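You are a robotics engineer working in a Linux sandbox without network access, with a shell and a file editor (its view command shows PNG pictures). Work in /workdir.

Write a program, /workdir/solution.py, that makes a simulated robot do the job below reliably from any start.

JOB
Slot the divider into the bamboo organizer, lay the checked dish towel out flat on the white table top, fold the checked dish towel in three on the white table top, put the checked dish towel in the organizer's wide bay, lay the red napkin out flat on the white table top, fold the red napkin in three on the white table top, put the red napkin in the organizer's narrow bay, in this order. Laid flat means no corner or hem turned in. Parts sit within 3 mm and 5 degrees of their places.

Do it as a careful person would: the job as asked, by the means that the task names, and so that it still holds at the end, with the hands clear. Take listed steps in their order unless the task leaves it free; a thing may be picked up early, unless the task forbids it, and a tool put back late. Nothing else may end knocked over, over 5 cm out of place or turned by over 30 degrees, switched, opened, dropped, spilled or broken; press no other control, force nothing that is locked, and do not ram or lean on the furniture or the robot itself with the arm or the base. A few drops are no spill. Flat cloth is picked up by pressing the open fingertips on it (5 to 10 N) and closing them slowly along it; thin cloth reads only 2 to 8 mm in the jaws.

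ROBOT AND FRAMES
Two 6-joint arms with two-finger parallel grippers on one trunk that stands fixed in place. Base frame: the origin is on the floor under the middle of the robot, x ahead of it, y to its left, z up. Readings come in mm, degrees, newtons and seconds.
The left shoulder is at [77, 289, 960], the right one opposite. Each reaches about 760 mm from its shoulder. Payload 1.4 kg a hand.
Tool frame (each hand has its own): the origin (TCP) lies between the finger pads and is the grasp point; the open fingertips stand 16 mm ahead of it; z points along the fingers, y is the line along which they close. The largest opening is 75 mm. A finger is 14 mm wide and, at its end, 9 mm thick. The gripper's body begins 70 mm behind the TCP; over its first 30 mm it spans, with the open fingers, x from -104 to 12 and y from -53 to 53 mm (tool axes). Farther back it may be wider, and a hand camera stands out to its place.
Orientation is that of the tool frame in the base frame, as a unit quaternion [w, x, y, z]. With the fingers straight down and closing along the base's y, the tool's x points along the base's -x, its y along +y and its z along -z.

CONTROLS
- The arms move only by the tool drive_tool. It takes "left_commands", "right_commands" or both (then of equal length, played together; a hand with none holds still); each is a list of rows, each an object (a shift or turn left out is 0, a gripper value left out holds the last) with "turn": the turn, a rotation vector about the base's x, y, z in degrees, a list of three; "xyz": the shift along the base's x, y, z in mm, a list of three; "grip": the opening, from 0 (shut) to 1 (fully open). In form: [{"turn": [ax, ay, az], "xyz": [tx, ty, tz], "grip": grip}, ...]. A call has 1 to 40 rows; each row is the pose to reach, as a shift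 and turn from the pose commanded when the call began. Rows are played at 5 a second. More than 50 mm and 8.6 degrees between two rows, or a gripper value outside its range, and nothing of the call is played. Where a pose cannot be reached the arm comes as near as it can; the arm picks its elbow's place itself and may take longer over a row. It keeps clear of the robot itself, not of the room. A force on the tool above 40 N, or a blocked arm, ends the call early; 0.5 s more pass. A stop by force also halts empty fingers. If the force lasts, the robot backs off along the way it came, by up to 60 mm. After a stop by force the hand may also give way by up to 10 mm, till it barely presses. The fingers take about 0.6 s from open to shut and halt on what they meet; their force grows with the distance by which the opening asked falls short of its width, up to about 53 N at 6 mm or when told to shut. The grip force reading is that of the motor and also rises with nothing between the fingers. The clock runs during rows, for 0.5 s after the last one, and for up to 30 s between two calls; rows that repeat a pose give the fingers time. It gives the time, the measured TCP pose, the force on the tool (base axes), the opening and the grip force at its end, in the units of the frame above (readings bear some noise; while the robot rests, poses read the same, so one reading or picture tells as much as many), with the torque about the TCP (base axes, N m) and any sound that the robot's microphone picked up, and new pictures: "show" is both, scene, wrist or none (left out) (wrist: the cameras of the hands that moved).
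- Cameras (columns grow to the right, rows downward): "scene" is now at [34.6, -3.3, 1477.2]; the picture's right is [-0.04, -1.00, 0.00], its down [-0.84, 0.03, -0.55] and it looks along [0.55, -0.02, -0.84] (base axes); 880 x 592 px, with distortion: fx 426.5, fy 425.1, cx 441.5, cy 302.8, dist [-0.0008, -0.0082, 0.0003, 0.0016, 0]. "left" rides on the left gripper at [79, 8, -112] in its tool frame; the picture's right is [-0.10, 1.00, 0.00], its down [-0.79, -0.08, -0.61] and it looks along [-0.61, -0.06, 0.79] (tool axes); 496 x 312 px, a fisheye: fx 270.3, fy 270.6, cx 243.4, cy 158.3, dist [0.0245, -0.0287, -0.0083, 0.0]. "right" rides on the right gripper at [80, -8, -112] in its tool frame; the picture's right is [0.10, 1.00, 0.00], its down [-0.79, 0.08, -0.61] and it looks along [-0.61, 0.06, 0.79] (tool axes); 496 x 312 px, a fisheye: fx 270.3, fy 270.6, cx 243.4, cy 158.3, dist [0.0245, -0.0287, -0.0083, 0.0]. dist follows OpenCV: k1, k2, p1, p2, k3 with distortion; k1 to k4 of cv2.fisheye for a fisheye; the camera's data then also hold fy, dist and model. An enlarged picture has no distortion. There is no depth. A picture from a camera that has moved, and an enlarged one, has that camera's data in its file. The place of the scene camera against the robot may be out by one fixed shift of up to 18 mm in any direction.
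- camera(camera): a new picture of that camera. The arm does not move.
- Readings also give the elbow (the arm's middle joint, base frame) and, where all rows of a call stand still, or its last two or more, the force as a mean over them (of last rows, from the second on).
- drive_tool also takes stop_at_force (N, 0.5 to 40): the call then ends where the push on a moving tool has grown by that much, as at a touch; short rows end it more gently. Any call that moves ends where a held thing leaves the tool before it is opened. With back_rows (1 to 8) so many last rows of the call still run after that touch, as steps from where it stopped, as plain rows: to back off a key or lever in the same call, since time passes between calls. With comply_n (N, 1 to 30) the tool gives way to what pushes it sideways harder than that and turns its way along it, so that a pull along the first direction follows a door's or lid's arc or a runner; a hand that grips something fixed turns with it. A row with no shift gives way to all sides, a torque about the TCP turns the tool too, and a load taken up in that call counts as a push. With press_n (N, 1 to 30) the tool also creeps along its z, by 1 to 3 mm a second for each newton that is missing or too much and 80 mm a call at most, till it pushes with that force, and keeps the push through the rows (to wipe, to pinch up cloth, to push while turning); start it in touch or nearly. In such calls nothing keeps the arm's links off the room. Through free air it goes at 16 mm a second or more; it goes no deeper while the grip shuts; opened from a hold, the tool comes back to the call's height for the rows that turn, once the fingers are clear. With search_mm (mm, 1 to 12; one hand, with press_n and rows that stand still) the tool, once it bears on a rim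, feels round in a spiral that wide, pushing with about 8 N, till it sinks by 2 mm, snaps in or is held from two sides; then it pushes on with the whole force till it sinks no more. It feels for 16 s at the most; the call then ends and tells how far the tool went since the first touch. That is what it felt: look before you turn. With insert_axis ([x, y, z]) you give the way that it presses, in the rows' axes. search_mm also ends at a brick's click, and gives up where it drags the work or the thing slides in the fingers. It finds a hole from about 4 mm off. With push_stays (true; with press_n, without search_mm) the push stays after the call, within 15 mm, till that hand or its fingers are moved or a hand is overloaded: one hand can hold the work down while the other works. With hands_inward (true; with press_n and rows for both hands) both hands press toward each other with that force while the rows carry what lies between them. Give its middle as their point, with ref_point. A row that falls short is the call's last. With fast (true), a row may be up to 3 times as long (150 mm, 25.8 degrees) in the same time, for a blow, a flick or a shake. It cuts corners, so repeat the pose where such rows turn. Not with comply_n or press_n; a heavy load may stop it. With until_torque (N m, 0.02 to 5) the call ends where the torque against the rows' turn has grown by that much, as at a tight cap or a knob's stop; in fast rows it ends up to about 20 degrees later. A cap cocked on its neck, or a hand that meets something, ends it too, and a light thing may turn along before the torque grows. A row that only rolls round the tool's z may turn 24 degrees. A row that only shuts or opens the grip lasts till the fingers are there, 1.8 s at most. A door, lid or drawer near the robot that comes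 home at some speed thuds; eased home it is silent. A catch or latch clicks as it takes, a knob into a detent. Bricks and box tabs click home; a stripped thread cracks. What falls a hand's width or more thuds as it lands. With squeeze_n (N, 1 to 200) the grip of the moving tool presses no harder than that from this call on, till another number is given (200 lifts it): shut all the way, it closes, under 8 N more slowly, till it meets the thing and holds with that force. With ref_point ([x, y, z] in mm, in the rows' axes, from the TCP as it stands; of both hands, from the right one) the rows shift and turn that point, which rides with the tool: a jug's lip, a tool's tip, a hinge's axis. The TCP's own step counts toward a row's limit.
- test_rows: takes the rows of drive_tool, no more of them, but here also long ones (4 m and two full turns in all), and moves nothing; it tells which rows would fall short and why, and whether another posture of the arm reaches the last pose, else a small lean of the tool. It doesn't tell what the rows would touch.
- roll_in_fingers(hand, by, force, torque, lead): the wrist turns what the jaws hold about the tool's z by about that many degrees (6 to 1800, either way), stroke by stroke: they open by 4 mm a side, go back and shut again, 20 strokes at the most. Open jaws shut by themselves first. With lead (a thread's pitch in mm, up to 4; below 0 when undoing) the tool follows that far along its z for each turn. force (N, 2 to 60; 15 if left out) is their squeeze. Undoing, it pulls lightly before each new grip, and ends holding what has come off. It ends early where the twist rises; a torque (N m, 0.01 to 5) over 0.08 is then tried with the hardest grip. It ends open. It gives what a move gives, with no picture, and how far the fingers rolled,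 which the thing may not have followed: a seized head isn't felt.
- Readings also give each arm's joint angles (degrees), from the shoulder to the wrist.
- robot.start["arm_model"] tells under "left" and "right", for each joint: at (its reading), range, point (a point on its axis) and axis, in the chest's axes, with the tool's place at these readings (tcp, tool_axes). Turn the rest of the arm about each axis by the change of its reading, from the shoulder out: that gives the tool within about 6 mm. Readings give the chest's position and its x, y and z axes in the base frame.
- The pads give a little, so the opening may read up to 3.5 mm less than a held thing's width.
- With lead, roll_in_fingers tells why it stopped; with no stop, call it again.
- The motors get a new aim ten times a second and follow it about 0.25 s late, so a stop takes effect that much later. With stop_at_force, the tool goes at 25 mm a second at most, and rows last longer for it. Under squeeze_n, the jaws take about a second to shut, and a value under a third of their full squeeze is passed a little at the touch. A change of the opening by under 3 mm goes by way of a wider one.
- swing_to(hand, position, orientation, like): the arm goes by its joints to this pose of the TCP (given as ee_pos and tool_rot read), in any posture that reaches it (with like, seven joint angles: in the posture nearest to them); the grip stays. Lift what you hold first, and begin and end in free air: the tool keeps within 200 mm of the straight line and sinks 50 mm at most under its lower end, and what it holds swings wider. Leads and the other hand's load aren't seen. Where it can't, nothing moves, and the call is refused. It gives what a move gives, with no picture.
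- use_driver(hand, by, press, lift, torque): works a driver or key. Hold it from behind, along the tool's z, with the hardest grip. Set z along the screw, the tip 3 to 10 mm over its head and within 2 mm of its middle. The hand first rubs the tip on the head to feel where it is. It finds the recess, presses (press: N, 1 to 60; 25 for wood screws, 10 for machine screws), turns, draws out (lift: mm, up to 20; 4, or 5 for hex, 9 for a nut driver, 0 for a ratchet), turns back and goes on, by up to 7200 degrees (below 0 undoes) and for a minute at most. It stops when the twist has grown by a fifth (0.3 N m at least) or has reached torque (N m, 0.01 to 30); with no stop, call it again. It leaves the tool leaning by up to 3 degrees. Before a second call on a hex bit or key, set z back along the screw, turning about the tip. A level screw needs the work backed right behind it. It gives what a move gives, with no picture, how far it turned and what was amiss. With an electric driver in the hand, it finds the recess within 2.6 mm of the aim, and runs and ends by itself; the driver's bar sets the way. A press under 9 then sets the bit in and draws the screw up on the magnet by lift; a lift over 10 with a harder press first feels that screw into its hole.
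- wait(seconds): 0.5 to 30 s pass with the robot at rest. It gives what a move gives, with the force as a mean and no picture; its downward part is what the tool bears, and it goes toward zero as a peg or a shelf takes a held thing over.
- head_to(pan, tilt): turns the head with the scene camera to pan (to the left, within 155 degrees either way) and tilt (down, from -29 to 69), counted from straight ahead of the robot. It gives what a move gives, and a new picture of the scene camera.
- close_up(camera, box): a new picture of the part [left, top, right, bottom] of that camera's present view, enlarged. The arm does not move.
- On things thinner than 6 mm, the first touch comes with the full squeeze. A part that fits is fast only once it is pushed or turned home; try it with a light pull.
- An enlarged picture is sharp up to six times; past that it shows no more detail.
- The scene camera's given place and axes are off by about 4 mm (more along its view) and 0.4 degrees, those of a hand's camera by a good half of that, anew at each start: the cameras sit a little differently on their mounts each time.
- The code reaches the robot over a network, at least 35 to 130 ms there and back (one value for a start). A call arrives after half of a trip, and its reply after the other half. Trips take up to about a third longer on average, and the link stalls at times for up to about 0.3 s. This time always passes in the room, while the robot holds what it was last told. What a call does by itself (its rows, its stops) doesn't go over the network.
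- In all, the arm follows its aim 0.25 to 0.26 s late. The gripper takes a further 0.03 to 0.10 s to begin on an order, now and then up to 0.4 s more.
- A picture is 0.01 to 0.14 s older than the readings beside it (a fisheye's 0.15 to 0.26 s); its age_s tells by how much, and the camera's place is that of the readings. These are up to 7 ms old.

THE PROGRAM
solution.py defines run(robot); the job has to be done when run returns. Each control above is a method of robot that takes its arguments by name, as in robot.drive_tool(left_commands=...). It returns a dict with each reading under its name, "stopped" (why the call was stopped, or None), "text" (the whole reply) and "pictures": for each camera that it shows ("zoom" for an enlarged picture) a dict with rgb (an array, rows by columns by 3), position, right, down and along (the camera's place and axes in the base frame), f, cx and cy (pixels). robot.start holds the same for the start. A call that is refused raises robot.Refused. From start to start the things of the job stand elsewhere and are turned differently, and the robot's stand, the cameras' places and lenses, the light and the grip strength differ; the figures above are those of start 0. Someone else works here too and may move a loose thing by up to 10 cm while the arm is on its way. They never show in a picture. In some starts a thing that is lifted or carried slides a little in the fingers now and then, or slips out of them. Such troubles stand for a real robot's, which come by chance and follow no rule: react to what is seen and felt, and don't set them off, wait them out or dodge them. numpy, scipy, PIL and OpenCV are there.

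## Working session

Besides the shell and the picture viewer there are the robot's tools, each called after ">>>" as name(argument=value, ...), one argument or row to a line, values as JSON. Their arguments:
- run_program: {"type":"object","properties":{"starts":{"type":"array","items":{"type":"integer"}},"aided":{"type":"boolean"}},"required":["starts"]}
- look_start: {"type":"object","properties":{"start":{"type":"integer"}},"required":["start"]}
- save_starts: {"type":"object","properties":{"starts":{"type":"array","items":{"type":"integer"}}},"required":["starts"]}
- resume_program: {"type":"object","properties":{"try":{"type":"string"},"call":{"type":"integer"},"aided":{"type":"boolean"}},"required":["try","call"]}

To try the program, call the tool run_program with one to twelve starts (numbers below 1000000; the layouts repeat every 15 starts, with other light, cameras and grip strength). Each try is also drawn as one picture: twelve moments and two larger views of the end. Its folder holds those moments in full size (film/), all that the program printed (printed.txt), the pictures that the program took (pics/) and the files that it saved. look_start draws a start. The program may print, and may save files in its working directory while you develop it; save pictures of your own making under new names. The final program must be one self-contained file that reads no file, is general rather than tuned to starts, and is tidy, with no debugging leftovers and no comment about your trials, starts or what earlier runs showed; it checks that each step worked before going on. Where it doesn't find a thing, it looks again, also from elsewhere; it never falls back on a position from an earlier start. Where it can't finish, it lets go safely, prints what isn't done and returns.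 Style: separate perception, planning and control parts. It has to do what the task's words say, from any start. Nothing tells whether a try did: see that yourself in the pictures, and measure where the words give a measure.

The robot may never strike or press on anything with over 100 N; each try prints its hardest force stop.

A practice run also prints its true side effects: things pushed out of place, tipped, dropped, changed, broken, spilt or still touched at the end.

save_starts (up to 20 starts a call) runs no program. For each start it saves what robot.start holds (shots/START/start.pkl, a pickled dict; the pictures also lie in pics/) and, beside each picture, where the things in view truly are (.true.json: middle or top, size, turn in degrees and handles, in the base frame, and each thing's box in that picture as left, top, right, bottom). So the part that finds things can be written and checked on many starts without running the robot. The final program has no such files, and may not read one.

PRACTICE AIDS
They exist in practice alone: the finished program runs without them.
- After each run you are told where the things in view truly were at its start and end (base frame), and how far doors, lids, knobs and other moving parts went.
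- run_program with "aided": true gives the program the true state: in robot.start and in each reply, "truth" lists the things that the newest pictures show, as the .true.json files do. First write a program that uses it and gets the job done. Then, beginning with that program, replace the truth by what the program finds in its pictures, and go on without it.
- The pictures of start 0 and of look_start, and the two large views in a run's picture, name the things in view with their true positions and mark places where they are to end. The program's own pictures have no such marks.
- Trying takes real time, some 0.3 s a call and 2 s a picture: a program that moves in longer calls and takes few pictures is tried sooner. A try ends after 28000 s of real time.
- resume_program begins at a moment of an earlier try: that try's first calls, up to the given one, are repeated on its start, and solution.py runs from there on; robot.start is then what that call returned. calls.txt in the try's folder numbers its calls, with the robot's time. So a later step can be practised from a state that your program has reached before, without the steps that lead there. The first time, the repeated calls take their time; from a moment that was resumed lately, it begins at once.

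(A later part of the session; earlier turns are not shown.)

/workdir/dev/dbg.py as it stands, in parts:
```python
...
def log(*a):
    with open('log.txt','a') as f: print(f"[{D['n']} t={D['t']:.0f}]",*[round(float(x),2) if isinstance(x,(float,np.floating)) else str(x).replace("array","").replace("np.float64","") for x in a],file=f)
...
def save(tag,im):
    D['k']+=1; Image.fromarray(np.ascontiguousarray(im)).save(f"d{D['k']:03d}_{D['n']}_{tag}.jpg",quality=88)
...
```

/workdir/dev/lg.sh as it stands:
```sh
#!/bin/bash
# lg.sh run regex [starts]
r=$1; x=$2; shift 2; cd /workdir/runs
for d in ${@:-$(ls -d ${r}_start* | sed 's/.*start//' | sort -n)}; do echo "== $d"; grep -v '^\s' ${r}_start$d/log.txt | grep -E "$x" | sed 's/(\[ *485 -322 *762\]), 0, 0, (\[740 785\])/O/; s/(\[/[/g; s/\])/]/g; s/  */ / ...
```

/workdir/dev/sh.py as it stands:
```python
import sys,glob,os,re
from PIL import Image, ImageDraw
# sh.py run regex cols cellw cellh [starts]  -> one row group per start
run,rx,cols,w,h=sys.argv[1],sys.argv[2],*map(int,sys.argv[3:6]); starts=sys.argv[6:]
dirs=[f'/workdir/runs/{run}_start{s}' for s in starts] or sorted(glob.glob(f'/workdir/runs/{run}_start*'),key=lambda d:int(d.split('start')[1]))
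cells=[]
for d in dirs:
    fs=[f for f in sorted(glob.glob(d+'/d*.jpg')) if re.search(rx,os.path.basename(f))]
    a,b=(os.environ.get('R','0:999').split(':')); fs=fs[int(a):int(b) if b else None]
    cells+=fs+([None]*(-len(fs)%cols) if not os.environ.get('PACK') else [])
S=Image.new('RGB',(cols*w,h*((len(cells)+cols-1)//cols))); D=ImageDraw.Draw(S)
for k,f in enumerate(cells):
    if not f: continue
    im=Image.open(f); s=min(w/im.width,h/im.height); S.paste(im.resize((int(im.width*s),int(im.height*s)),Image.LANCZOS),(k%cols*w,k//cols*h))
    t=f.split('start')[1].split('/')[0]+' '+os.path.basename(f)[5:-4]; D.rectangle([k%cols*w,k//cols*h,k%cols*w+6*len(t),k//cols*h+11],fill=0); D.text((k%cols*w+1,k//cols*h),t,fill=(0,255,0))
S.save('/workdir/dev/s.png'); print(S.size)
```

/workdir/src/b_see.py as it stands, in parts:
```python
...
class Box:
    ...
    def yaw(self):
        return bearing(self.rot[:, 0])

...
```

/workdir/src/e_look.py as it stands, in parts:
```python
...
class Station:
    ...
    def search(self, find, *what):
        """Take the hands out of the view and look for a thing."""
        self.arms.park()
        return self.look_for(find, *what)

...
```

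>>> run_program(
  starts=[4140,4141,4142,4143,4144,4145,4146,4147,4148,4149],
  aided=true,
)

```text
start 4140: the program ran to its end; ended at 746 s after 517 calls; force stops 0; side effects: none; picture: runs/068_start4140/film.png
truly, at the start (base frame, mm): bamboo divider middle [633.0, 25.0, 772.0], turned -69.0 degrees; checked dish towel middle [470.0, 49.0, 759.0]; white table top top [635.0, -22.0, 740.0], turned 90.0 degrees; organizer's wide bay top [485.0, -261.0, 744.0], turned 0.0 degrees; red napkin middle [466.0, 353.0, 762.0]; organizer's narrow bay top [485.0, -407.0, 744.0], turned 0.0 degrees; bamboo organizer middle [485.0, -322.0, 762.0], turned 0.0 degrees; slotted rest middle [633.0, 25.0, 751.0], turned -69.0 degrees
truly, at the end (base frame, mm): bamboo divider middle [485.0, -345.0, 771.0], turned -180.0 degrees; checked dish towel middle [485.0, -259.0, 748.0]; white table top top [635.0, -22.0, 740.0], turned 90.0 degrees; organizer's wide bay top [484.0, -261.0, 744.0], turned 0.0 degrees; red napkin middle [491.0, -409.0, 746.0]; organizer's narrow bay top [484.0, -407.0, 744.0], turned 0.0 degrees; bamboo organizer middle [484.0, -322.0, 762.0], turned 0.0 degrees
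Done: the divider is in its slot, and both cloths lie folded in their bays.

start 4141: the program ran to its end; ended at 964 s after 660 calls; force stops 0; side effects: none; picture: runs/068_start4141/film.png
truly, at the start (base frame, mm): bamboo divider middle [677.0, 41.0, 772.0], turned -92.0 degrees; checked dish towel middle [470.0, 49.0, 759.0]; white table top top [635.0, -22.0, 740.0], turned 90.0 degrees; organizer's wide bay top [485.0, -261.0, 744.0], turned 0.0 degrees; red napkin middle [466.0, 353.0, 762.0]; organizer's narrow bay top [485.0, -407.0, 744.0], turned 0.0 degrees; bamboo organizer middle [485.0, -322.0, 762.0], turned 0.0 degrees; slotted rest middle [677.0, 41.0, 751.0], turned -92.0 degrees
truly, at the end (base frame, mm): bamboo divider middle [484.0, -345.0, 771.0], turned -180.0 degrees; checked dish towel middle [483.0, -253.0, 747.0]; white table top top [635.0, -22.0, 740.0], turned 90.0 degrees; organizer's wide bay top [484.0, -261.0, 744.0], turned 0.0 degrees; red napkin middle [496.0, -408.0, 747.0]; organizer's narrow bay top [484.0, -407.0, 744.0], turned 0.0 degrees; bamboo organizer middle [484.0, -322.0, 762.0], turned 0.0 degrees
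Done: the divider is in its slot, and both cloths lie folded in their bays.

start 4142: the program ran to its end; ended at 845 s after 597 calls; force stops 0; side effects: none; picture: runs/068_start4142/film.png
truly, at the start (base frame, mm): bamboo divider middle [674.0, 7.0, 772.0], turned -107.0 degrees; checked dish towel middle [470.0, 50.0, 759.0]; white table top top [635.0, -22.0, 740.0], turned 90.0 degrees; organizer's wide bay top [485.0, -260.0, 744.0], turned 0.0 degrees; red napkin middle [466.0, 354.0, 762.0]; organizer's narrow bay top [485.0, -406.0, 744.0], turned 0.0 degrees; bamboo organizer middle [485.0, -322.0, 762.0], turned 0.0 degrees; slotted rest middle [674.0, 7.0, 751.0], turned -107.0 degrees
truly, at the end (base frame, mm): bamboo divider middle [485.0, -345.0, 771.0], turned -180.0 degrees; checked dish towel middle [494.0, -251.0, 748.0]; white table top top [635.0, -22.0, 740.0], turned 90.0 degrees; organizer's wide bay top [484.0, -260.0, 744.0], turned 0.0 degrees; red napkin middle [508.0, -412.0, 746.0]; organizer's narrow bay top [484.0, -406.0, 744.0], turned 0.0 degrees; bamboo organizer middle [484.0, -322.0, 762.0], turned 0.0 degrees
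Done: the divider is in its slot, and both cloths lie folded in their bays.

start 4143: the program ran to its end; ended at 595 s after 423 calls; force stops 0; side effects: none; picture: runs/068_start4143/film.png
truly, at the start (base frame, mm): bamboo divider middle [653.0, 1.0, 772.0], turned -86.0 degrees; checked dish towel middle [470.0, 49.0, 759.0]; white table top top [635.0, -22.0, 740.0], turned 90.0 degrees; organizer's wide bay top [485.0, -261.0, 744.0], turned 0.0 degrees; red napkin middle [466.0, 353.0, 762.0]; organizer's narrow bay top [485.0, -407.0, 744.0], turned 0.0 degrees; bamboo organizer middle [485.0, -322.0, 762.0], turned 0.0 degrees; slotted rest middle [653.0, 1.0, 751.0], turned -86.0 degrees
truly, at the end (base frame, mm): bamboo divider middle [484.0, -345.0, 771.0], turned -180.0 degrees; checked dish towel middle [481.0, -253.0, 747.0]; white table top top [635.0, -22.0, 740.0], turned 90.0 degrees; organizer's wide bay top [484.0, -261.0, 744.0], turned 0.0 degrees; red napkin middle [485.0, -413.0, 747.0]; organizer's narrow bay top [484.0, -407.0, 744.0], turned 0.0 degrees; bamboo organizer middle [484.0, -322.0, 762.0], turned 0.0 degrees
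Done: the divider is in its slot, and both cloths lie folded in their bays.

start 4144: the program ran to its end; ended at 1234 s after 829 calls; force stops 0; side effects: none; picture: runs/068_start4144/film.png
truly, at the start (base frame, mm): bamboo divider middle [625.0, 5.0, 772.0], turned -87.0 degrees; checked dish towel middle [470.0, 49.0, 759.0]; white table top top [635.0, -22.0, 740.0], turned 90.0 degrees; organizer's wide bay top [485.0, -261.0, 744.0], turned 0.0 degrees; red napkin middle [466.0, 353.0, 762.0]; organizer's narrow bay top [485.0, -407.0, 744.0], turned 0.0 degrees; bamboo organizer middle [485.0, -322.0, 762.0], turned 0.0 degrees; slotted rest middle [625.0, 5.0, 751.0], turned -87.0 degrees
truly, at the end (base frame, mm): bamboo divider middle [484.0, -345.0, 771.0], turned 180.0 degrees; checked dish towel middle [490.0, -254.0, 747.0]; white table top top [635.0, -22.0, 740.0], turned 90.0 degrees; organizer's wide bay top [485.0, -260.0, 744.0], turned 0.0 degrees; red napkin middle [506.0, -410.0, 748.0]; organizer's narrow bay top [485.0, -406.0, 744.0], turned 0.0 degrees; bamboo organizer middle [485.0, -322.0, 762.0], turned 0.0 degrees
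Done: the divider is in its slot, and both cloths lie folded in their bays.

start 4145: the program ran to its end; ended at 1036 s after 723 calls; force stops 1, the hardest at 40 N; side effects: none; picture: runs/068_start4145/film.png
truly, at the start (base frame, mm): bamboo divider middle [650.0, 34.0, 772.0], turned -70.0 degrees; checked dish towel middle [470.0, 49.0, 759.0]; white table top top [635.0, -22.0, 740.0], turned 90.0 degrees; organizer's wide bay top [485.0, -261.0, 744.0], turned 0.0 degrees; red napkin middle [466.0, 353.0, 762.0]; organizer's narrow bay top [485.0, -407.0, 744.0], turned 0.0 degrees; bamboo organizer middle [485.0, -322.0, 762.0], turned 0.0 degrees; slotted rest middle [650.0, 34.0, 751.0], turned -70.0 degrees
truly, at the end (base frame, mm): bamboo divider middle [485.0, -345.0, 771.0], turned 180.0 degrees; checked dish towel middle [438.0, 149.0, 741.0]; white table top top [635.0, -22.0, 740.0], turned 90.0 degrees; organizer's wide bay top [485.0, -261.0, 744.0], turned 0.0 degrees; red napkin middle [449.0, 425.0, 759.0]; organizer's narrow bay top [485.0, -407.0, 744.0], turned 0.0 degrees; bamboo organizer middle [485.0, -322.0, 762.0], turned 0.0 degrees
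Stopped, as the checked dish towel does not lie flat.
Not done: lay the checked dish towel flat, fold the checked dish towel in three, lay the checked dish towel neatly in its bay, lay the red napkin flat, fold the red napkin in three, lay the red napkin neatly in its bay.

start 4146: the program ran to its end; ended at 667 s after 480 calls; force stops 0; side effects: none; picture: runs/068_start4146/film.png
truly, at the start (base frame, mm): bamboo divider middle [610.0, 19.0, 772.0], turned -91.0 degrees; checked dish towel middle [470.0, 50.0, 759.0]; white table top top [635.0, -22.0, 740.0], turned 90.0 degrees; organizer's wide bay top [485.0, -260.0, 744.0], turned 0.0 degrees; red napkin middle [466.0, 354.0, 762.0]; organizer's narrow bay top [485.0, -406.0, 744.0], turned 0.0 degrees; bamboo organizer middle [485.0, -322.0, 762.0], turned 0.0 degrees; slotted rest middle [610.0, 19.0, 751.0], turned -91.0 degrees
truly, at the end (base frame, mm): bamboo divider middle [485.0, -345.0, 771.0], turned -180.0 degrees; checked dish towel middle [486.0, -259.0, 748.0]; white table top top [635.0, -22.0, 740.0], turned 90.0 degrees; organizer's wide bay top [485.0, -260.0, 744.0], turned 0.0 degrees; red napkin middle [489.0, -403.0, 746.0]; organizer's narrow bay top [485.0, -406.0, 744.0], turned 0.0 degrees; bamboo organizer middle [485.0, -322.0, 762.0], turned 0.0 degrees
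Done: the divider is in its slot, and both cloths lie folded in their bays.

start 4147: the program ran to its end; ended at 669 s after 480 calls; force stops 0; side effects: none; picture: runs/068_start4147/film.png
truly, at the start (base frame, mm): bamboo divider middle [704.0, -12.0, 772.0], turned -117.0 degrees; checked dish towel middle [470.0, 49.0, 759.0]; white table top top [635.0, -22.0, 740.0], turned 90.0 degrees; organizer's wide bay top [485.0, -261.0, 744.0], turned 0.0 degrees; red napkin middle [466.0, 353.0, 762.0]; organizer's narrow bay top [485.0, -407.0, 744.0], turned 0.0 degrees; bamboo organizer middle [485.0, -322.0, 762.0], turned 0.0 degrees
truly, at the end (base frame, mm): bamboo divider middle [484.0, -345.0, 771.0], turned 180.0 degrees; checked dish towel middle [492.0, -253.0, 747.0]; white table top top [635.0, -22.0, 740.0], turned 90.0 degrees; organizer's wide bay top [484.0, -261.0, 744.0], turned 0.0 degrees; red napkin middle [493.0, -403.0, 747.0]; organizer's narrow bay top [484.0, -407.0, 744.0], turned 0.0 degrees; bamboo organizer middle [484.0, -322.0, 762.0], turned 0.0 degrees
Done: the divider is in its slot, and both cloths lie folded in their bays.

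start 4148: the program ran to its end; ended at 701 s after 514 calls; force stops 0; side effects: none; picture: runs/068_start4148/film.png
truly, at the start (base frame, mm): bamboo divider middle [615.0, 18.0, 772.0], turned -88.0 degrees; checked dish towel middle [470.0, 49.0, 759.0]; white table top top [635.0, -22.0, 740.0], turned 90.0 degrees; organizer's wide bay top [485.0, -261.0, 744.0], turned 0.0 degrees; red napkin middle [466.0, 353.0, 762.0]; organizer's narrow bay top [485.0, -407.0, 744.0], turned 0.0 degrees; bamboo organizer middle [485.0, -322.0, 762.0], turned 0.0 degrees; slotted rest middle [615.0, 18.0, 751.0], turned -88.0 degrees
truly, at the end (base frame, mm): bamboo divider middle [484.0, -345.0, 771.0], turned -180.0 degrees; checked dish towel middle [488.0, -255.0, 747.0]; white table top top [635.0, -22.0, 740.0], turned 90.0 degrees; organizer's wide bay top [484.0, -261.0, 744.0], turned 0.0 degrees; red napkin middle [497.0, -406.0, 746.0]; organizer's narrow bay top [484.0, -407.0, 744.0], turned 0.0 degrees; bamboo organizer middle [484.0, -322.0, 762.0], turned 0.0 degrees
Done: the divider is in its slot, and both cloths lie folded in their bays.

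start 4149: the program ran to its end; ended at 1297 s after 873 calls; force stops 0; side effects: none; picture: runs/068_start4149/film.png
truly, at the start (base frame, mm): bamboo divider middle [628.0, 69.0, 772.0], turned -102.0 degrees; checked dish towel middle [470.0, 49.0, 759.0]; white table top top [635.0, -22.0, 740.0], turned 90.0 degrees; organizer's wide bay top [485.0, -261.0, 744.0], turned 0.0 degrees; red napkin middle [466.0, 353.0, 762.0]; organizer's narrow bay top [485.0, -407.0, 744.0], turned 0.0 degrees; bamboo organizer middle [485.0, -322.0, 762.0], turned 0.0 degrees; slotted rest middle [628.0, 69.0, 751.0], turned -102.0 degrees
truly, at the end (base frame, mm): bamboo divider middle [485.0, -345.0, 771.0], turned 180.0 degrees; checked dish towel middle [484.0, -255.0, 747.0]; white table top top [635.0, -22.0, 740.0], turned 90.0 degrees; organizer's wide bay top [485.0, -260.0, 744.0], turned 0.0 degrees; red napkin middle [456.0, 63.0, 747.0]; organizer's narrow bay top [485.0, -406.0, 744.0], turned 0.0 degrees; bamboo organizer middle [485.0, -322.0, 762.0], turned 0.0 degrees
Stopped, as the red napkin does not lie flat.
Not done: lay the red napkin flat, fold the red napkin in three, lay the red napkin neatly in its bay.
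```

```bash
cd /workdir; cat > dev/hist.py <<'E'
import glob,re,sys
run=sys.argv[1]
for d in ([f'/workdir/runs/{run}_start{s}' for s in sys.argv[2:]] or sorted(glob.glob(f'/workdir/runs/{run}_start*'))):
    out=[];prev=None
    for l in open(d+'/log.txt'):
        m=re.search(r'look (\w)\w+ cover ([\d.]+).*?\] \[\s*([\d.]+)\s+([\d.]+).*slack ([\w.]+) fold ([\d.]+)',l) or re.search(r'look (\w)\w+ cover ([\d.]+).*?\(\[\s*([\d.]+)\s+([\d.]+)\s*\]\) yaw.*slack ([\w.]+) fold ([\d.]+)',l)
        if m:
            c,cv,a,b,sl,fo=m.groups(); fo=float(fo)%1000
            t=f'{float(a):.0f}x{float(b):.0f}' if fo<45 else f'{round(float(cv)*100)}'+(f'/{float(sl):.0f}' if float(sl)<40 else '')
            if prev=='look': out.pop()
            out.append(t); prev='look'; continue
        for k,t in (('edge hang','H'),('edge turn','T'),('] shake','SHAKE'),('make room','ROOM'),('pull straight','PULL'),('keep flat','\n    FLAT'),('keep fold','STOW'),('in bay','BAY\n   '),('swing back','swing'),('press down again','PRESSAGAIN')):
            if k in l: out.append(t+('?' if 'False' in l else '')); prev=k
        if 'SETBACK' in l: out.append('<'+l.split('SETBACK')[1].strip()[-34:]+'>'); prev='s'
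        if '] slide' in l: prev='slide'
    print(d.split('start')[1],' '.join(out).rstrip())
E
python3 dev/hist.py 068
```

```text
4140 29 77 95/22 H 102/5 
    FLAT 272x136 SHAKE 39 65 <ish towel is not where it was seen> 66 78 89/30 H 102/7 102/5 
    FLAT <sh towel bunches up in the fingers> 97/26 H 102/7 102/7 102/5 
    FLAT 270x133 STOW 265x131 BAY
    28 63 79 H 99/6 
    FLAT 245x81 STOW 246x73 BAY
4141 28 ROOM 30 76 96/18 H 102/8 103/7 
    FLAT <sh towel bunches up in the fingers> 102/5 104/4 
    FLAT 269x136 STOW 263x121 BAY
    25 79 84 H 100 100 100/23 T 93 H 99/2 
    FLAT 248x80 SHAKE 37 38 44 75 78 78 H 96/21 T 71 90/28 H 100/4 
    FLAT 246x80 STOW 246x72 BAY
4142 30 79 99/19 H 103/3 
    FLAT 271x135 SHAKE 39 39 86 88 102/4 
    FLAT <sh towel bunches up in the fingers> 101/7 H 102/6 103/3 103/3 103/3 103/4 
    FLAT <sh towel bunches up in the fingers> 101/17 H 103/4 
    FLAT 269x134 STOW 262x120 BAY
    29 66 95/15 H? 97/7 98/4 
    FLAT 246x83 STOW 246x76 BAY
4143 30 78 99/18 H 103/3 
    FLAT 270x135 STOW 263x120 BAY
    28 63 80 H 100/5 
    FLAT 247x81 SHAKE 31 40 83/31 H 98/4 
    FLAT 249x80 STOW 247x76 BAY
4144 29 77 99/19 H 103/3 
    FLAT 271x134 SHAKE 39 66 81 H 87 89 89 90 90 H 90 94 92 103/3 
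    FLAT 270x135 STOW 266x121 BAY
    28 62 71 82 98/5 
    FLAT <d napkin bunches up in the fingers> 97/16 H 100/9 100/3 
    FLAT <d napkin bunches up in the fingers> 95/20 H 99/8 100/3 
    FLAT <d napkin bunches up in the fingers> 97/16 H 100/10 100/3 
    FLAT <d napkin bunches up in the fingers> 99/9 H 100/4 
    FLAT 245x78 STOW 246x84 BAY
4145 28 ROOM 29 71 97/25 H 101/5 
    FLAT <get hold of the checked dish towel> 88 99/16 H 101/4 
    FLAT <sh towel bunches up in the fingers> 99/12 H 102/5 
    FLAT <sh towel bunches up in the fingers> 95 H 101/6 
    FLAT <sh towel bunches up in the fingers> 98/19 H 101/3 
    FLAT <anded pose is now the measured one> 92 H 101/3 
    FLAT 56 83 98/23 H 98/18 98/18 99/19 99/20 99/19 H 98/19 98/18 99/18 98/20 99/21 H 98/18 <ecked dish towel does not lie flat> 97/20 <ecked dish towel does not lie flat> 97/20 <ecked dish towel does not lie flat> 97/20 <ecked dish towel does not lie flat> 97/20 <ecked dish towel does not lie flat> 97/20 <ecked dish towel does not lie flat> 97/20 <ecked dish towel does not lie flat> 97/20 <ecked dish towel does not lie flat> 97/20 <ecked dish towel does not lie flat> 97/20 <ecked dish towel does not lie flat> <ecked dish towel does not lie flat>
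4146 30 84 97/18 H 101/5 
    FLAT 270x134 SHAKE 44 47 59 78 93 91 H 102/5 
    FLAT 269x132 STOW 265x128 BAY
    29 61 69 75 H 98/5 
    FLAT 248x81 STOW 247x68 BAY
4147 29 77 98/19 H 102/3 
    FLAT 269x134 STOW 268x121 BAY
    28 61 95/11 H 98/6 
    FLAT 246x81 SHAKE 33 49 59 78 78 H 92/28 T 86/39 H 98/5 98/4 
    FLAT 240x85 STOW 245x68 BAY
4148 29 78 98/21 H 102/4 
    FLAT 271x133 SHAKE 34 61 63 73 71 82 91 94/27 H 102/6 102/4 
    FLAT 271x133 STOW 267x121 BAY
    28 61 72 78 H 99/5 
    FLAT 246x84 STOW 246x68 BAY
4149 28 ROOM 26 ROOM 29 78 97/27 H 101/6 
    FLAT <get hold of the checked dish towel> 90 H 100/8 101/6 101/6 101/5 102/5 
    FLAT <sh towel bunches up in the fingers> 100/15 H 101/6 
    FLAT 267x134 STOW 265x125 BAY
    24 47 59 88 T 87 96/5 97/4 
    FLAT 245x81 SHAKE 24 209x82 43 48 48 49 46 49 SHAKE 26 39 40 41 39 44 42 46 44 <the red napkin does not lie flat> 44 <the red napkin does not lie flat> 44 <the red napkin does not lie flat> 44 <the red napkin does not lie flat> 44 <the red napkin does not lie flat> 44 <the red napkin does not lie flat> 44 <the red napkin does not lie flat> 44 <the red napkin does not lie flat> 44 <the red napkin does not lie flat> 44 <the red napkin does not lie flat> 44 <the red napkin does not lie flat> 44 <the red napkin does not lie flat> 44 <the red napkin does not lie flat> 44 <the red napkin does not lie flat> 44 <the red napkin does not lie flat> <the red napkin does not lie flat>
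```

```bash
cd /workdir; W=170 dev/lg.sh 068 'flaws|fold \{|pinched|SETBACK stop' 4145 4144 4142 4140| sed 's/ t=[0-9]*//' | cut -c1-130; grep -A3 -B8 'force on' runs/068_start4145/log.txt | cut -c1-200 | head -30; R=-26:-8 PACK=1 python3 dev/sh.py 068 'look' 6 270 200 4145; cp dev/s.png dev/s1.png;  R=-30:-10 PACK=1 python3 dev/sh.py 068 'look|shake' 7 230 200 4149; python3 -c "
from PIL import Image
a,b=Image.open('/workdir/dev/s1.png'),Image.open('/workdir/dev/s.png'); S=Image.new('RGB',(max(a.width,b.width),a.height+b.height)); S.paste(a,(0,0)); S.paste(b,(0,a.height)); S.save('/workdir/dev/s.png')"
```

```text
== 4145
[170] fold {'left': ([559.4, 207.1], 0, (26.0)), 'right': ([322.5, 207.6], 30, (32.0))}
[186] pinched {'left': 2.1, 'right': 0.0}
[197] pinched {'right': 0.0}
[208] pinched {'right': 0.2}
[219] pinched {'right': 0.0}
[260] fold {'left': ([562.3, 211. ], 1, (26.0)), 'right': ([320.1, 204.6], 31, (26.0))}
[276] pinched {'left': 2.7, 'right': 1.4}
[279] flaws [-26.2 3.7 7.5 6. ]
[303] fold {'left': ([563.3, 208.2], 0, (26.0)), 'right': ([321.9, 205.4], 30, (26.0))}
[319] pinched {'left': 2.8, 'right': 0.0}
[330] pinched {'right': 1.0}
[333] flaws [-7.5 10.6 6.8 5.2]
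[357] fold {'left': ([559.5, 206.6], 0, (26.0)), 'right': ([317.4, 202.9], 30, (26.0))}
[373] pinched {'left': 2.3, 'right': 0.5}
[376] flaws [-19.6 15. 7.2 5. ]
[401] fold {'left': ([562. , 207.2], 0, (26.0)), 'right': ([321.1, 205. ], 30, (26.0))}
[417] pinched {'left': 2.8, 'right': 0.1}
[424] SETBACK stopped in row 5 (right hand): the force on the tool passed its limit at 40 N (the readings are from after the stop)
[447] fold {'left': ([566.7, 207.7], 1, (26.0)), 'right': ([322.7, 204.4], 31, (26.0))}
[464] pinched {'left': 2.5, 'right': 0.9}
[467] flaws [-13.9 14.1 3.9 5. ]
== 4144
[158] fold {'left': ([565.9, 122.9], 0, (32.0)), 'right': ([324.7, 125.3], 0, (20.0))}
[174] pinched {'left': 2.8, 'right': 2.8}
[177] flaws [ 4. 2.3 -2.4 6.3]
[208] pinched {'left': 2.8}
[388] fold {'left': ([570.8, 116.6], 0, (32.0)), 'right': ([328.9, 116.3], 0, (20.0))}
[404] pinched {'left': 2.7, 'right': 2.9}
[407] flaws [ 3.5 3.4 -0.2 8.7]
[530] fold {'left': ([561.9, 162.1], -3, (26.0)), 'right': ([350.9, 178.3], -3, (38.0))}
[547] pinched {'left': 2.2, 'right': 1.8}
[550] flaws [ 3.8 42.4 -3.7 2.3]
[590] fold {'left': ([565.2, 164.3], 0, (26.0)), 'right': ([346.5, 162.5], 0, (32.0))}
[608] pinched {'left': 2.5, 'right': 1.9}
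[611] flaws [-2.9 16.5 0.7 1.8]
[652] fold {'left': ([561. , 168.8], 2, (20.0)), 'right': ([346.7, 159.7], 2, (32.0))}
[668] pinched {'left': 2.1, 'right': 2.4}
[671] flaws [ 4.8 16.8 -1.2 1.4]
[711] fold {'left': ([562.2, 163.6], 1, (20.0)), 'right': ([346.8, 160.6], 1, (32.0))}
[727] pinched {'left': 2.4, 'right': 1.8}
[730] flaws [ 6.4 16.2 -0. 1.5]
[755] fold {'left': ([566.3, 166.8], 1, (26.0)), 'right': ([348.3, 164.6], 1, (32.0))}
[772] pinched {'left': 2.0, 'right': 2.0}
[775] flaws [-3.1 4.7 -0.5 1.5]
== 4142
[134] fold {'left': ([573.7, 124.2], -1, (26.0)), 'right': ([332.3, 128.1], -1, (26.0))}
[150] pinched {'left': 2.8, 'right': 2.4}
[153] flaws [-2.3 4.1 2.3 6.5]
[184] pinched {'left': 2.4}
[243] fold {'left': ([580.2, 135.5], 2, (26.0)), 'right': ([341.1, 124.6], 2, (26.0))}
[259] pinched {'left': 2.3, 'right': 2.8}
[262] flaws [-3.6 4.3 5.5 10.4]
[342] fold {'left': ([588.3, 112.8], -3, (26.0)), 'right': ([344.3, 125.8], -3, (32.0))}
[358] pinched {'left': 2.4, 'right': 3.0}
[361] flaws [12.7 5.9 3.2 9.4]
[385] fold {'left': ([578.2, 122.6], -1, (26.0)), 'right': ([330.7, 129.9], -1, (26.0))}
[401] pinched {'left': 3.1, 'right': 2.5}
[404] flaws [8.9 4.4 3.3 6.2]
[522] fold {'left': ([565.5, 167.5], -1, (26.0)), 'right': ([353.6, 176.3], -1, (38.0))}
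[539] pinched {'left': 1.9, 'right': 1.8}
[542] flaws [-1.3 1.9 -1.8 2.6]
== 4140
[130] fold {'left': ([549.6, 121.8], -13, (14.0)), 'right': ([311.1, 117.7], 2, (14.0))}
[146] pinched {'left': 2.7, 'right': 2.7}
[149] flaws [-4.8 3.2 -6.8 6.2]
[180] pinched {'left': 2.3}
[268] fold {'left': ([554.1, 122.9], -14, (20.0)), 'right': ([314.9, 120.2], 16, (14.0))}
[281] pinched {'left': 3.0, 'right': 2.2}
[284] flaws [-6.5 8.4 0.8 11. ]
[332] fold {'left': ([553.8, 122.2], -15, (20.0)), 'right': ([313. , 122.4], 0, (14.0))}
[345] pinched {'left': 2.6, 'right': 2.9}
[348] flaws [-6.2 7.4 6.6 8.9]
[446] fold {'left': ([554. , 159.2], -1, (26.0)), 'right': ([339.9, 171.1], -1, (32.0))}
[460] pinched {'left': 2.0, 'right': 2.3}
[463] flaws [-0.2 1.9 -4.1 2.5]
[401 t=590] fold {'left': (([562. , 207.2]), 0, (26.0)), 'right': (([321.1, 205. ]), 30, (26.0))}
[402 t=590] C c F {"c": [[-131, 127, 1], [137, 125, 5], [-129, -256, 1], [137, -256, 1]], "tips": [[-179, 185, 268], [-182, -621, 265]], "open": [20.2, 19.9], "top": 8.0, "tq": [[0.03, -0.01, -0.03], 
[407 t=600] match left [3. 6.] 0.89 z -0.26 off [ 0.1 -7.9]
[408 t=600] match right [0. 4.] 0.93 z -7.71 off [ 0.7 -3.8]
[412 t=604] C c L {"c": [[-127, 126, 1], [139, 124, 5], [-129, -256, 1], [137, -257, 1]], "tips": [[126, -9, 4], [-116, -13, 3]], "open": [55.7, 56.1], "top": 5.0, "tq": [[-0.17, 0.01, 0.0], [-0.32, -
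[415 t=613] C c P {"c": [[-133, -231, 1], [-108, 133, 1], [134, -240, 1], [153, 95, 5]], "tips": [[126, -7, 7], [-115, -11, 5]], "open": [2.8, 0.1], "top": 22.0, "tq": [[-0.04, -0.05, 0.02], [0.01, -0
[417 t=613] pinched {'left': 2.8, 'right': 0.1}
[423 t=621] C c L {"c": [[-115, 127, 1], [151, 96, 5], [-126, -242, 1], [140, -241, 1]], "tips": [[125, -7, 6], [-116, -10, 3]], "open": [2.8, 56.0], "top": 21.0, "tq": [[-0.01, 0.0, -0.03], [-0.34, -
[424 t=624]    ! stopped in row 5 (right hand): the force on the tool passed its limit at 40 N (the readings are from after the stop); the commanded pose is now the measured one [1.9 4.1 4.2] [324.2 2
[424 t=624] SETBACK stopped in row 5 (right hand): the force on the tool passed its limit at 40 N (the readings are from after the stop); the commanded pose is now the measured one
[429 t=631] look che cover 0.91 c [438.1 154.1] [262.7 346. ] yaw -2.8 slack 42.83 fold 216.66 | true [[304, -15, 741], [571, -24, 741], [585, 316, 745], [319, 338, 741]] 763.0
[430 t=631] organizer [ 484.9 -322.2] 0.04 941.14
[432 t=631] look che cover 0.92 c [440.8 155.1] [264.6 348.5] yaw -2.84 slack 40.73 fold 219.15 | true [[304, -15, 741], [571, -24, 741], [585, 316, 745], [319, 338, 741]] 763.0
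(1620, 600)
(1610, 600)
```

View /workdir/dev/s.png

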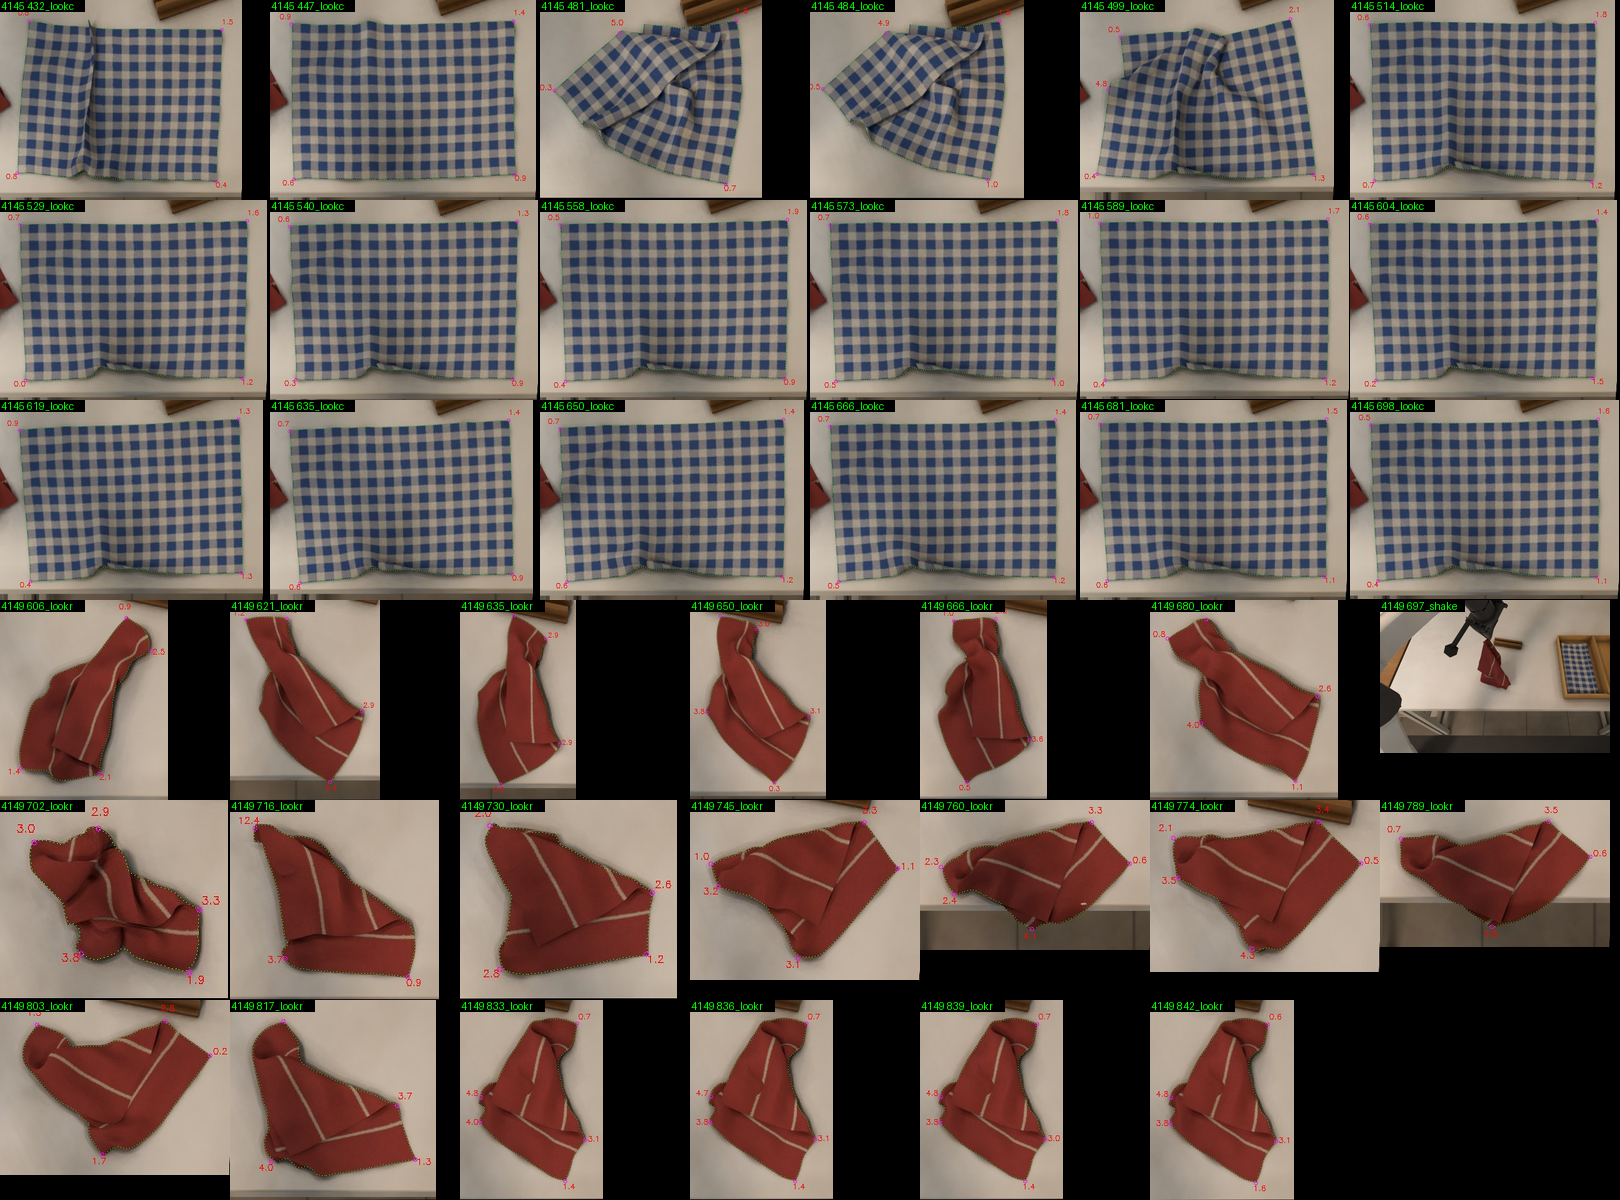

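```bash
cd /workdir; python3 - <<'E'
import glob,re
from collections import Counter
n=0;C=Counter()
seen=set()
for f in sorted(glob.glob('runs/0[3-6]*_start*/log.txt')):
    r=f.split('/')[1]; T=open(f).read()
    P=[[float(x) for x in m.group(1).split()]+[float(m.group(2))] for m in re.finditer(r'\] organizer \(?\[(.*?)\]\)? (\S+) (\d+)',T) if float(m.group(3))>600]
    if len(P)<4 or 'survey' not in T: continue
    n+=1; seen.add(r[9:])
    J=[(round(b[0]-a[0]),round(b[1]-a[1]),round(b[2]-a[2])) for a,b in zip(P[1:],P[2:]) if abs(a[0]-b[0])+abs(a[1]-b[1])>25]
    S=[m for m in re.findall(r'\[(\d+) t=\d+\] SETBACK (.*(?:has moved|not where|slipped|not in the hand).*)',T)]
    if J or S: print(r,J,[(a,b[-30:]) for a,b in S][:4])
print(n,len(seen))
E
python3 dev/pf.py
```

```text
052_start3005 [] [('85', 'the divider is not in the hand')]
052_start3007 [] [('164', 'the held thing slipped out')]
053_start3002 [] [('84', 'the held thing slipped out')]
053_start3003 [] [('67', 'the divider is not in the hand')]
054_start3006 [(27, -3, 0)] []
062_start4035 [] [('67', 'the held thing slipped out')]
063_start4067 [] [('61', 'the divider is not in the hand')]
065_start4108 [] [('97', 'towel is not where it was seen'), ('108', 'towel is not where it was seen'), ('120', 'towel is not where it was seen'), ('131', 'towel is not where it was seen')]
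066_start4120 [(114, -9, 12)] []
068_start4140 [] [('210', 'towel is not where it was seen')]
136 114
che ('left', 'R', 14.0, -15) 1 bad 0 med bulge 6.2 y 122..122 x 550
che ('left', 'R', 14.0, 0) 1 bad 0 med bulge 5.9 y 113..113 x 558
che ('left', 'R', 20.0, -15) 2 bad 1 med bulge 9.9 y 122..123 x 554
che ('left', 'R', 20.0, 0) 13 bad 2 med bulge 6.9 y 112..121 x 558
che ('left', 'R', 26.0, -15) 3 bad 2 med bulge 13.3 y 112..113 x 558
che ('left', 'R', 26.0, 0) 24 bad 1 med bulge 5.6 y 113..212 x 572
che ('left', 'R', 32.0, -15) 3 bad 3 med bulge 19.8 y 113..115 x 564
che ('left', 'R', 32.0, 0) 5 bad 0 med bulge 6.3 y 115..211 x 571
che ('right', 'R', 14.0, 0) 5 bad 0 med bulge 5.0 y 114..122 x 316
che ('right', 'R', 14.0, 15) 1 bad 0 med bulge 8.4 y 120..120 x 315
che ('right', 'R', 20.0, 0) 8 bad 0 med bulge 2.3 y 116..125 x 325
che ('right', 'R', 20.0, 15) 13 bad 0 med bulge 3.9 y 110..119 x 320
che ('right', 'R', 26.0, 0) 16 bad 0 med bulge 2.9 y 114..130 x 333
che ('right', 'R', 26.0, 30) 6 bad 5 med bulge 8.1 y 203..206 x 320
che ('right', 'R', 32.0, 0) 1 bad 1 med bulge 5.9 y 126..126 x 344
che ('right', 'R', 32.0, 15) 2 bad 1 med bulge 4.3 y 210..214 x 336
red ('left', 'R', 14.0, 0) 4 bad 1 med bulge 4.8 y 130..137 x 548
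red ('left', 'R', 20.0, 0) 19 bad 1 med bulge 2.3 y 127..173 x 564
red ('left', 'R', 26.0, 0) 24 bad 1 med bulge 2.5 y 130..174 x 562
red ('left', 'R', 32.0, 0) 1 bad 0 med bulge 2.9 y 172..172 x 566
red ('right', 'R', 26.0, 0) 2 bad 0 med bulge 4.4 y 133..139 x 334
red ('right', 'R', 32.0, 0) 30 bad 5 med bulge 2.6 y 133..182 x 347
red ('right', 'R', 32.0, 15) 1 bad 1 med bulge 11.5 y 140..140 x 335
red ('right', 'R', 38.0, 0) 15 bad 4 med bulge 3.3 y 136..192 x 350
```

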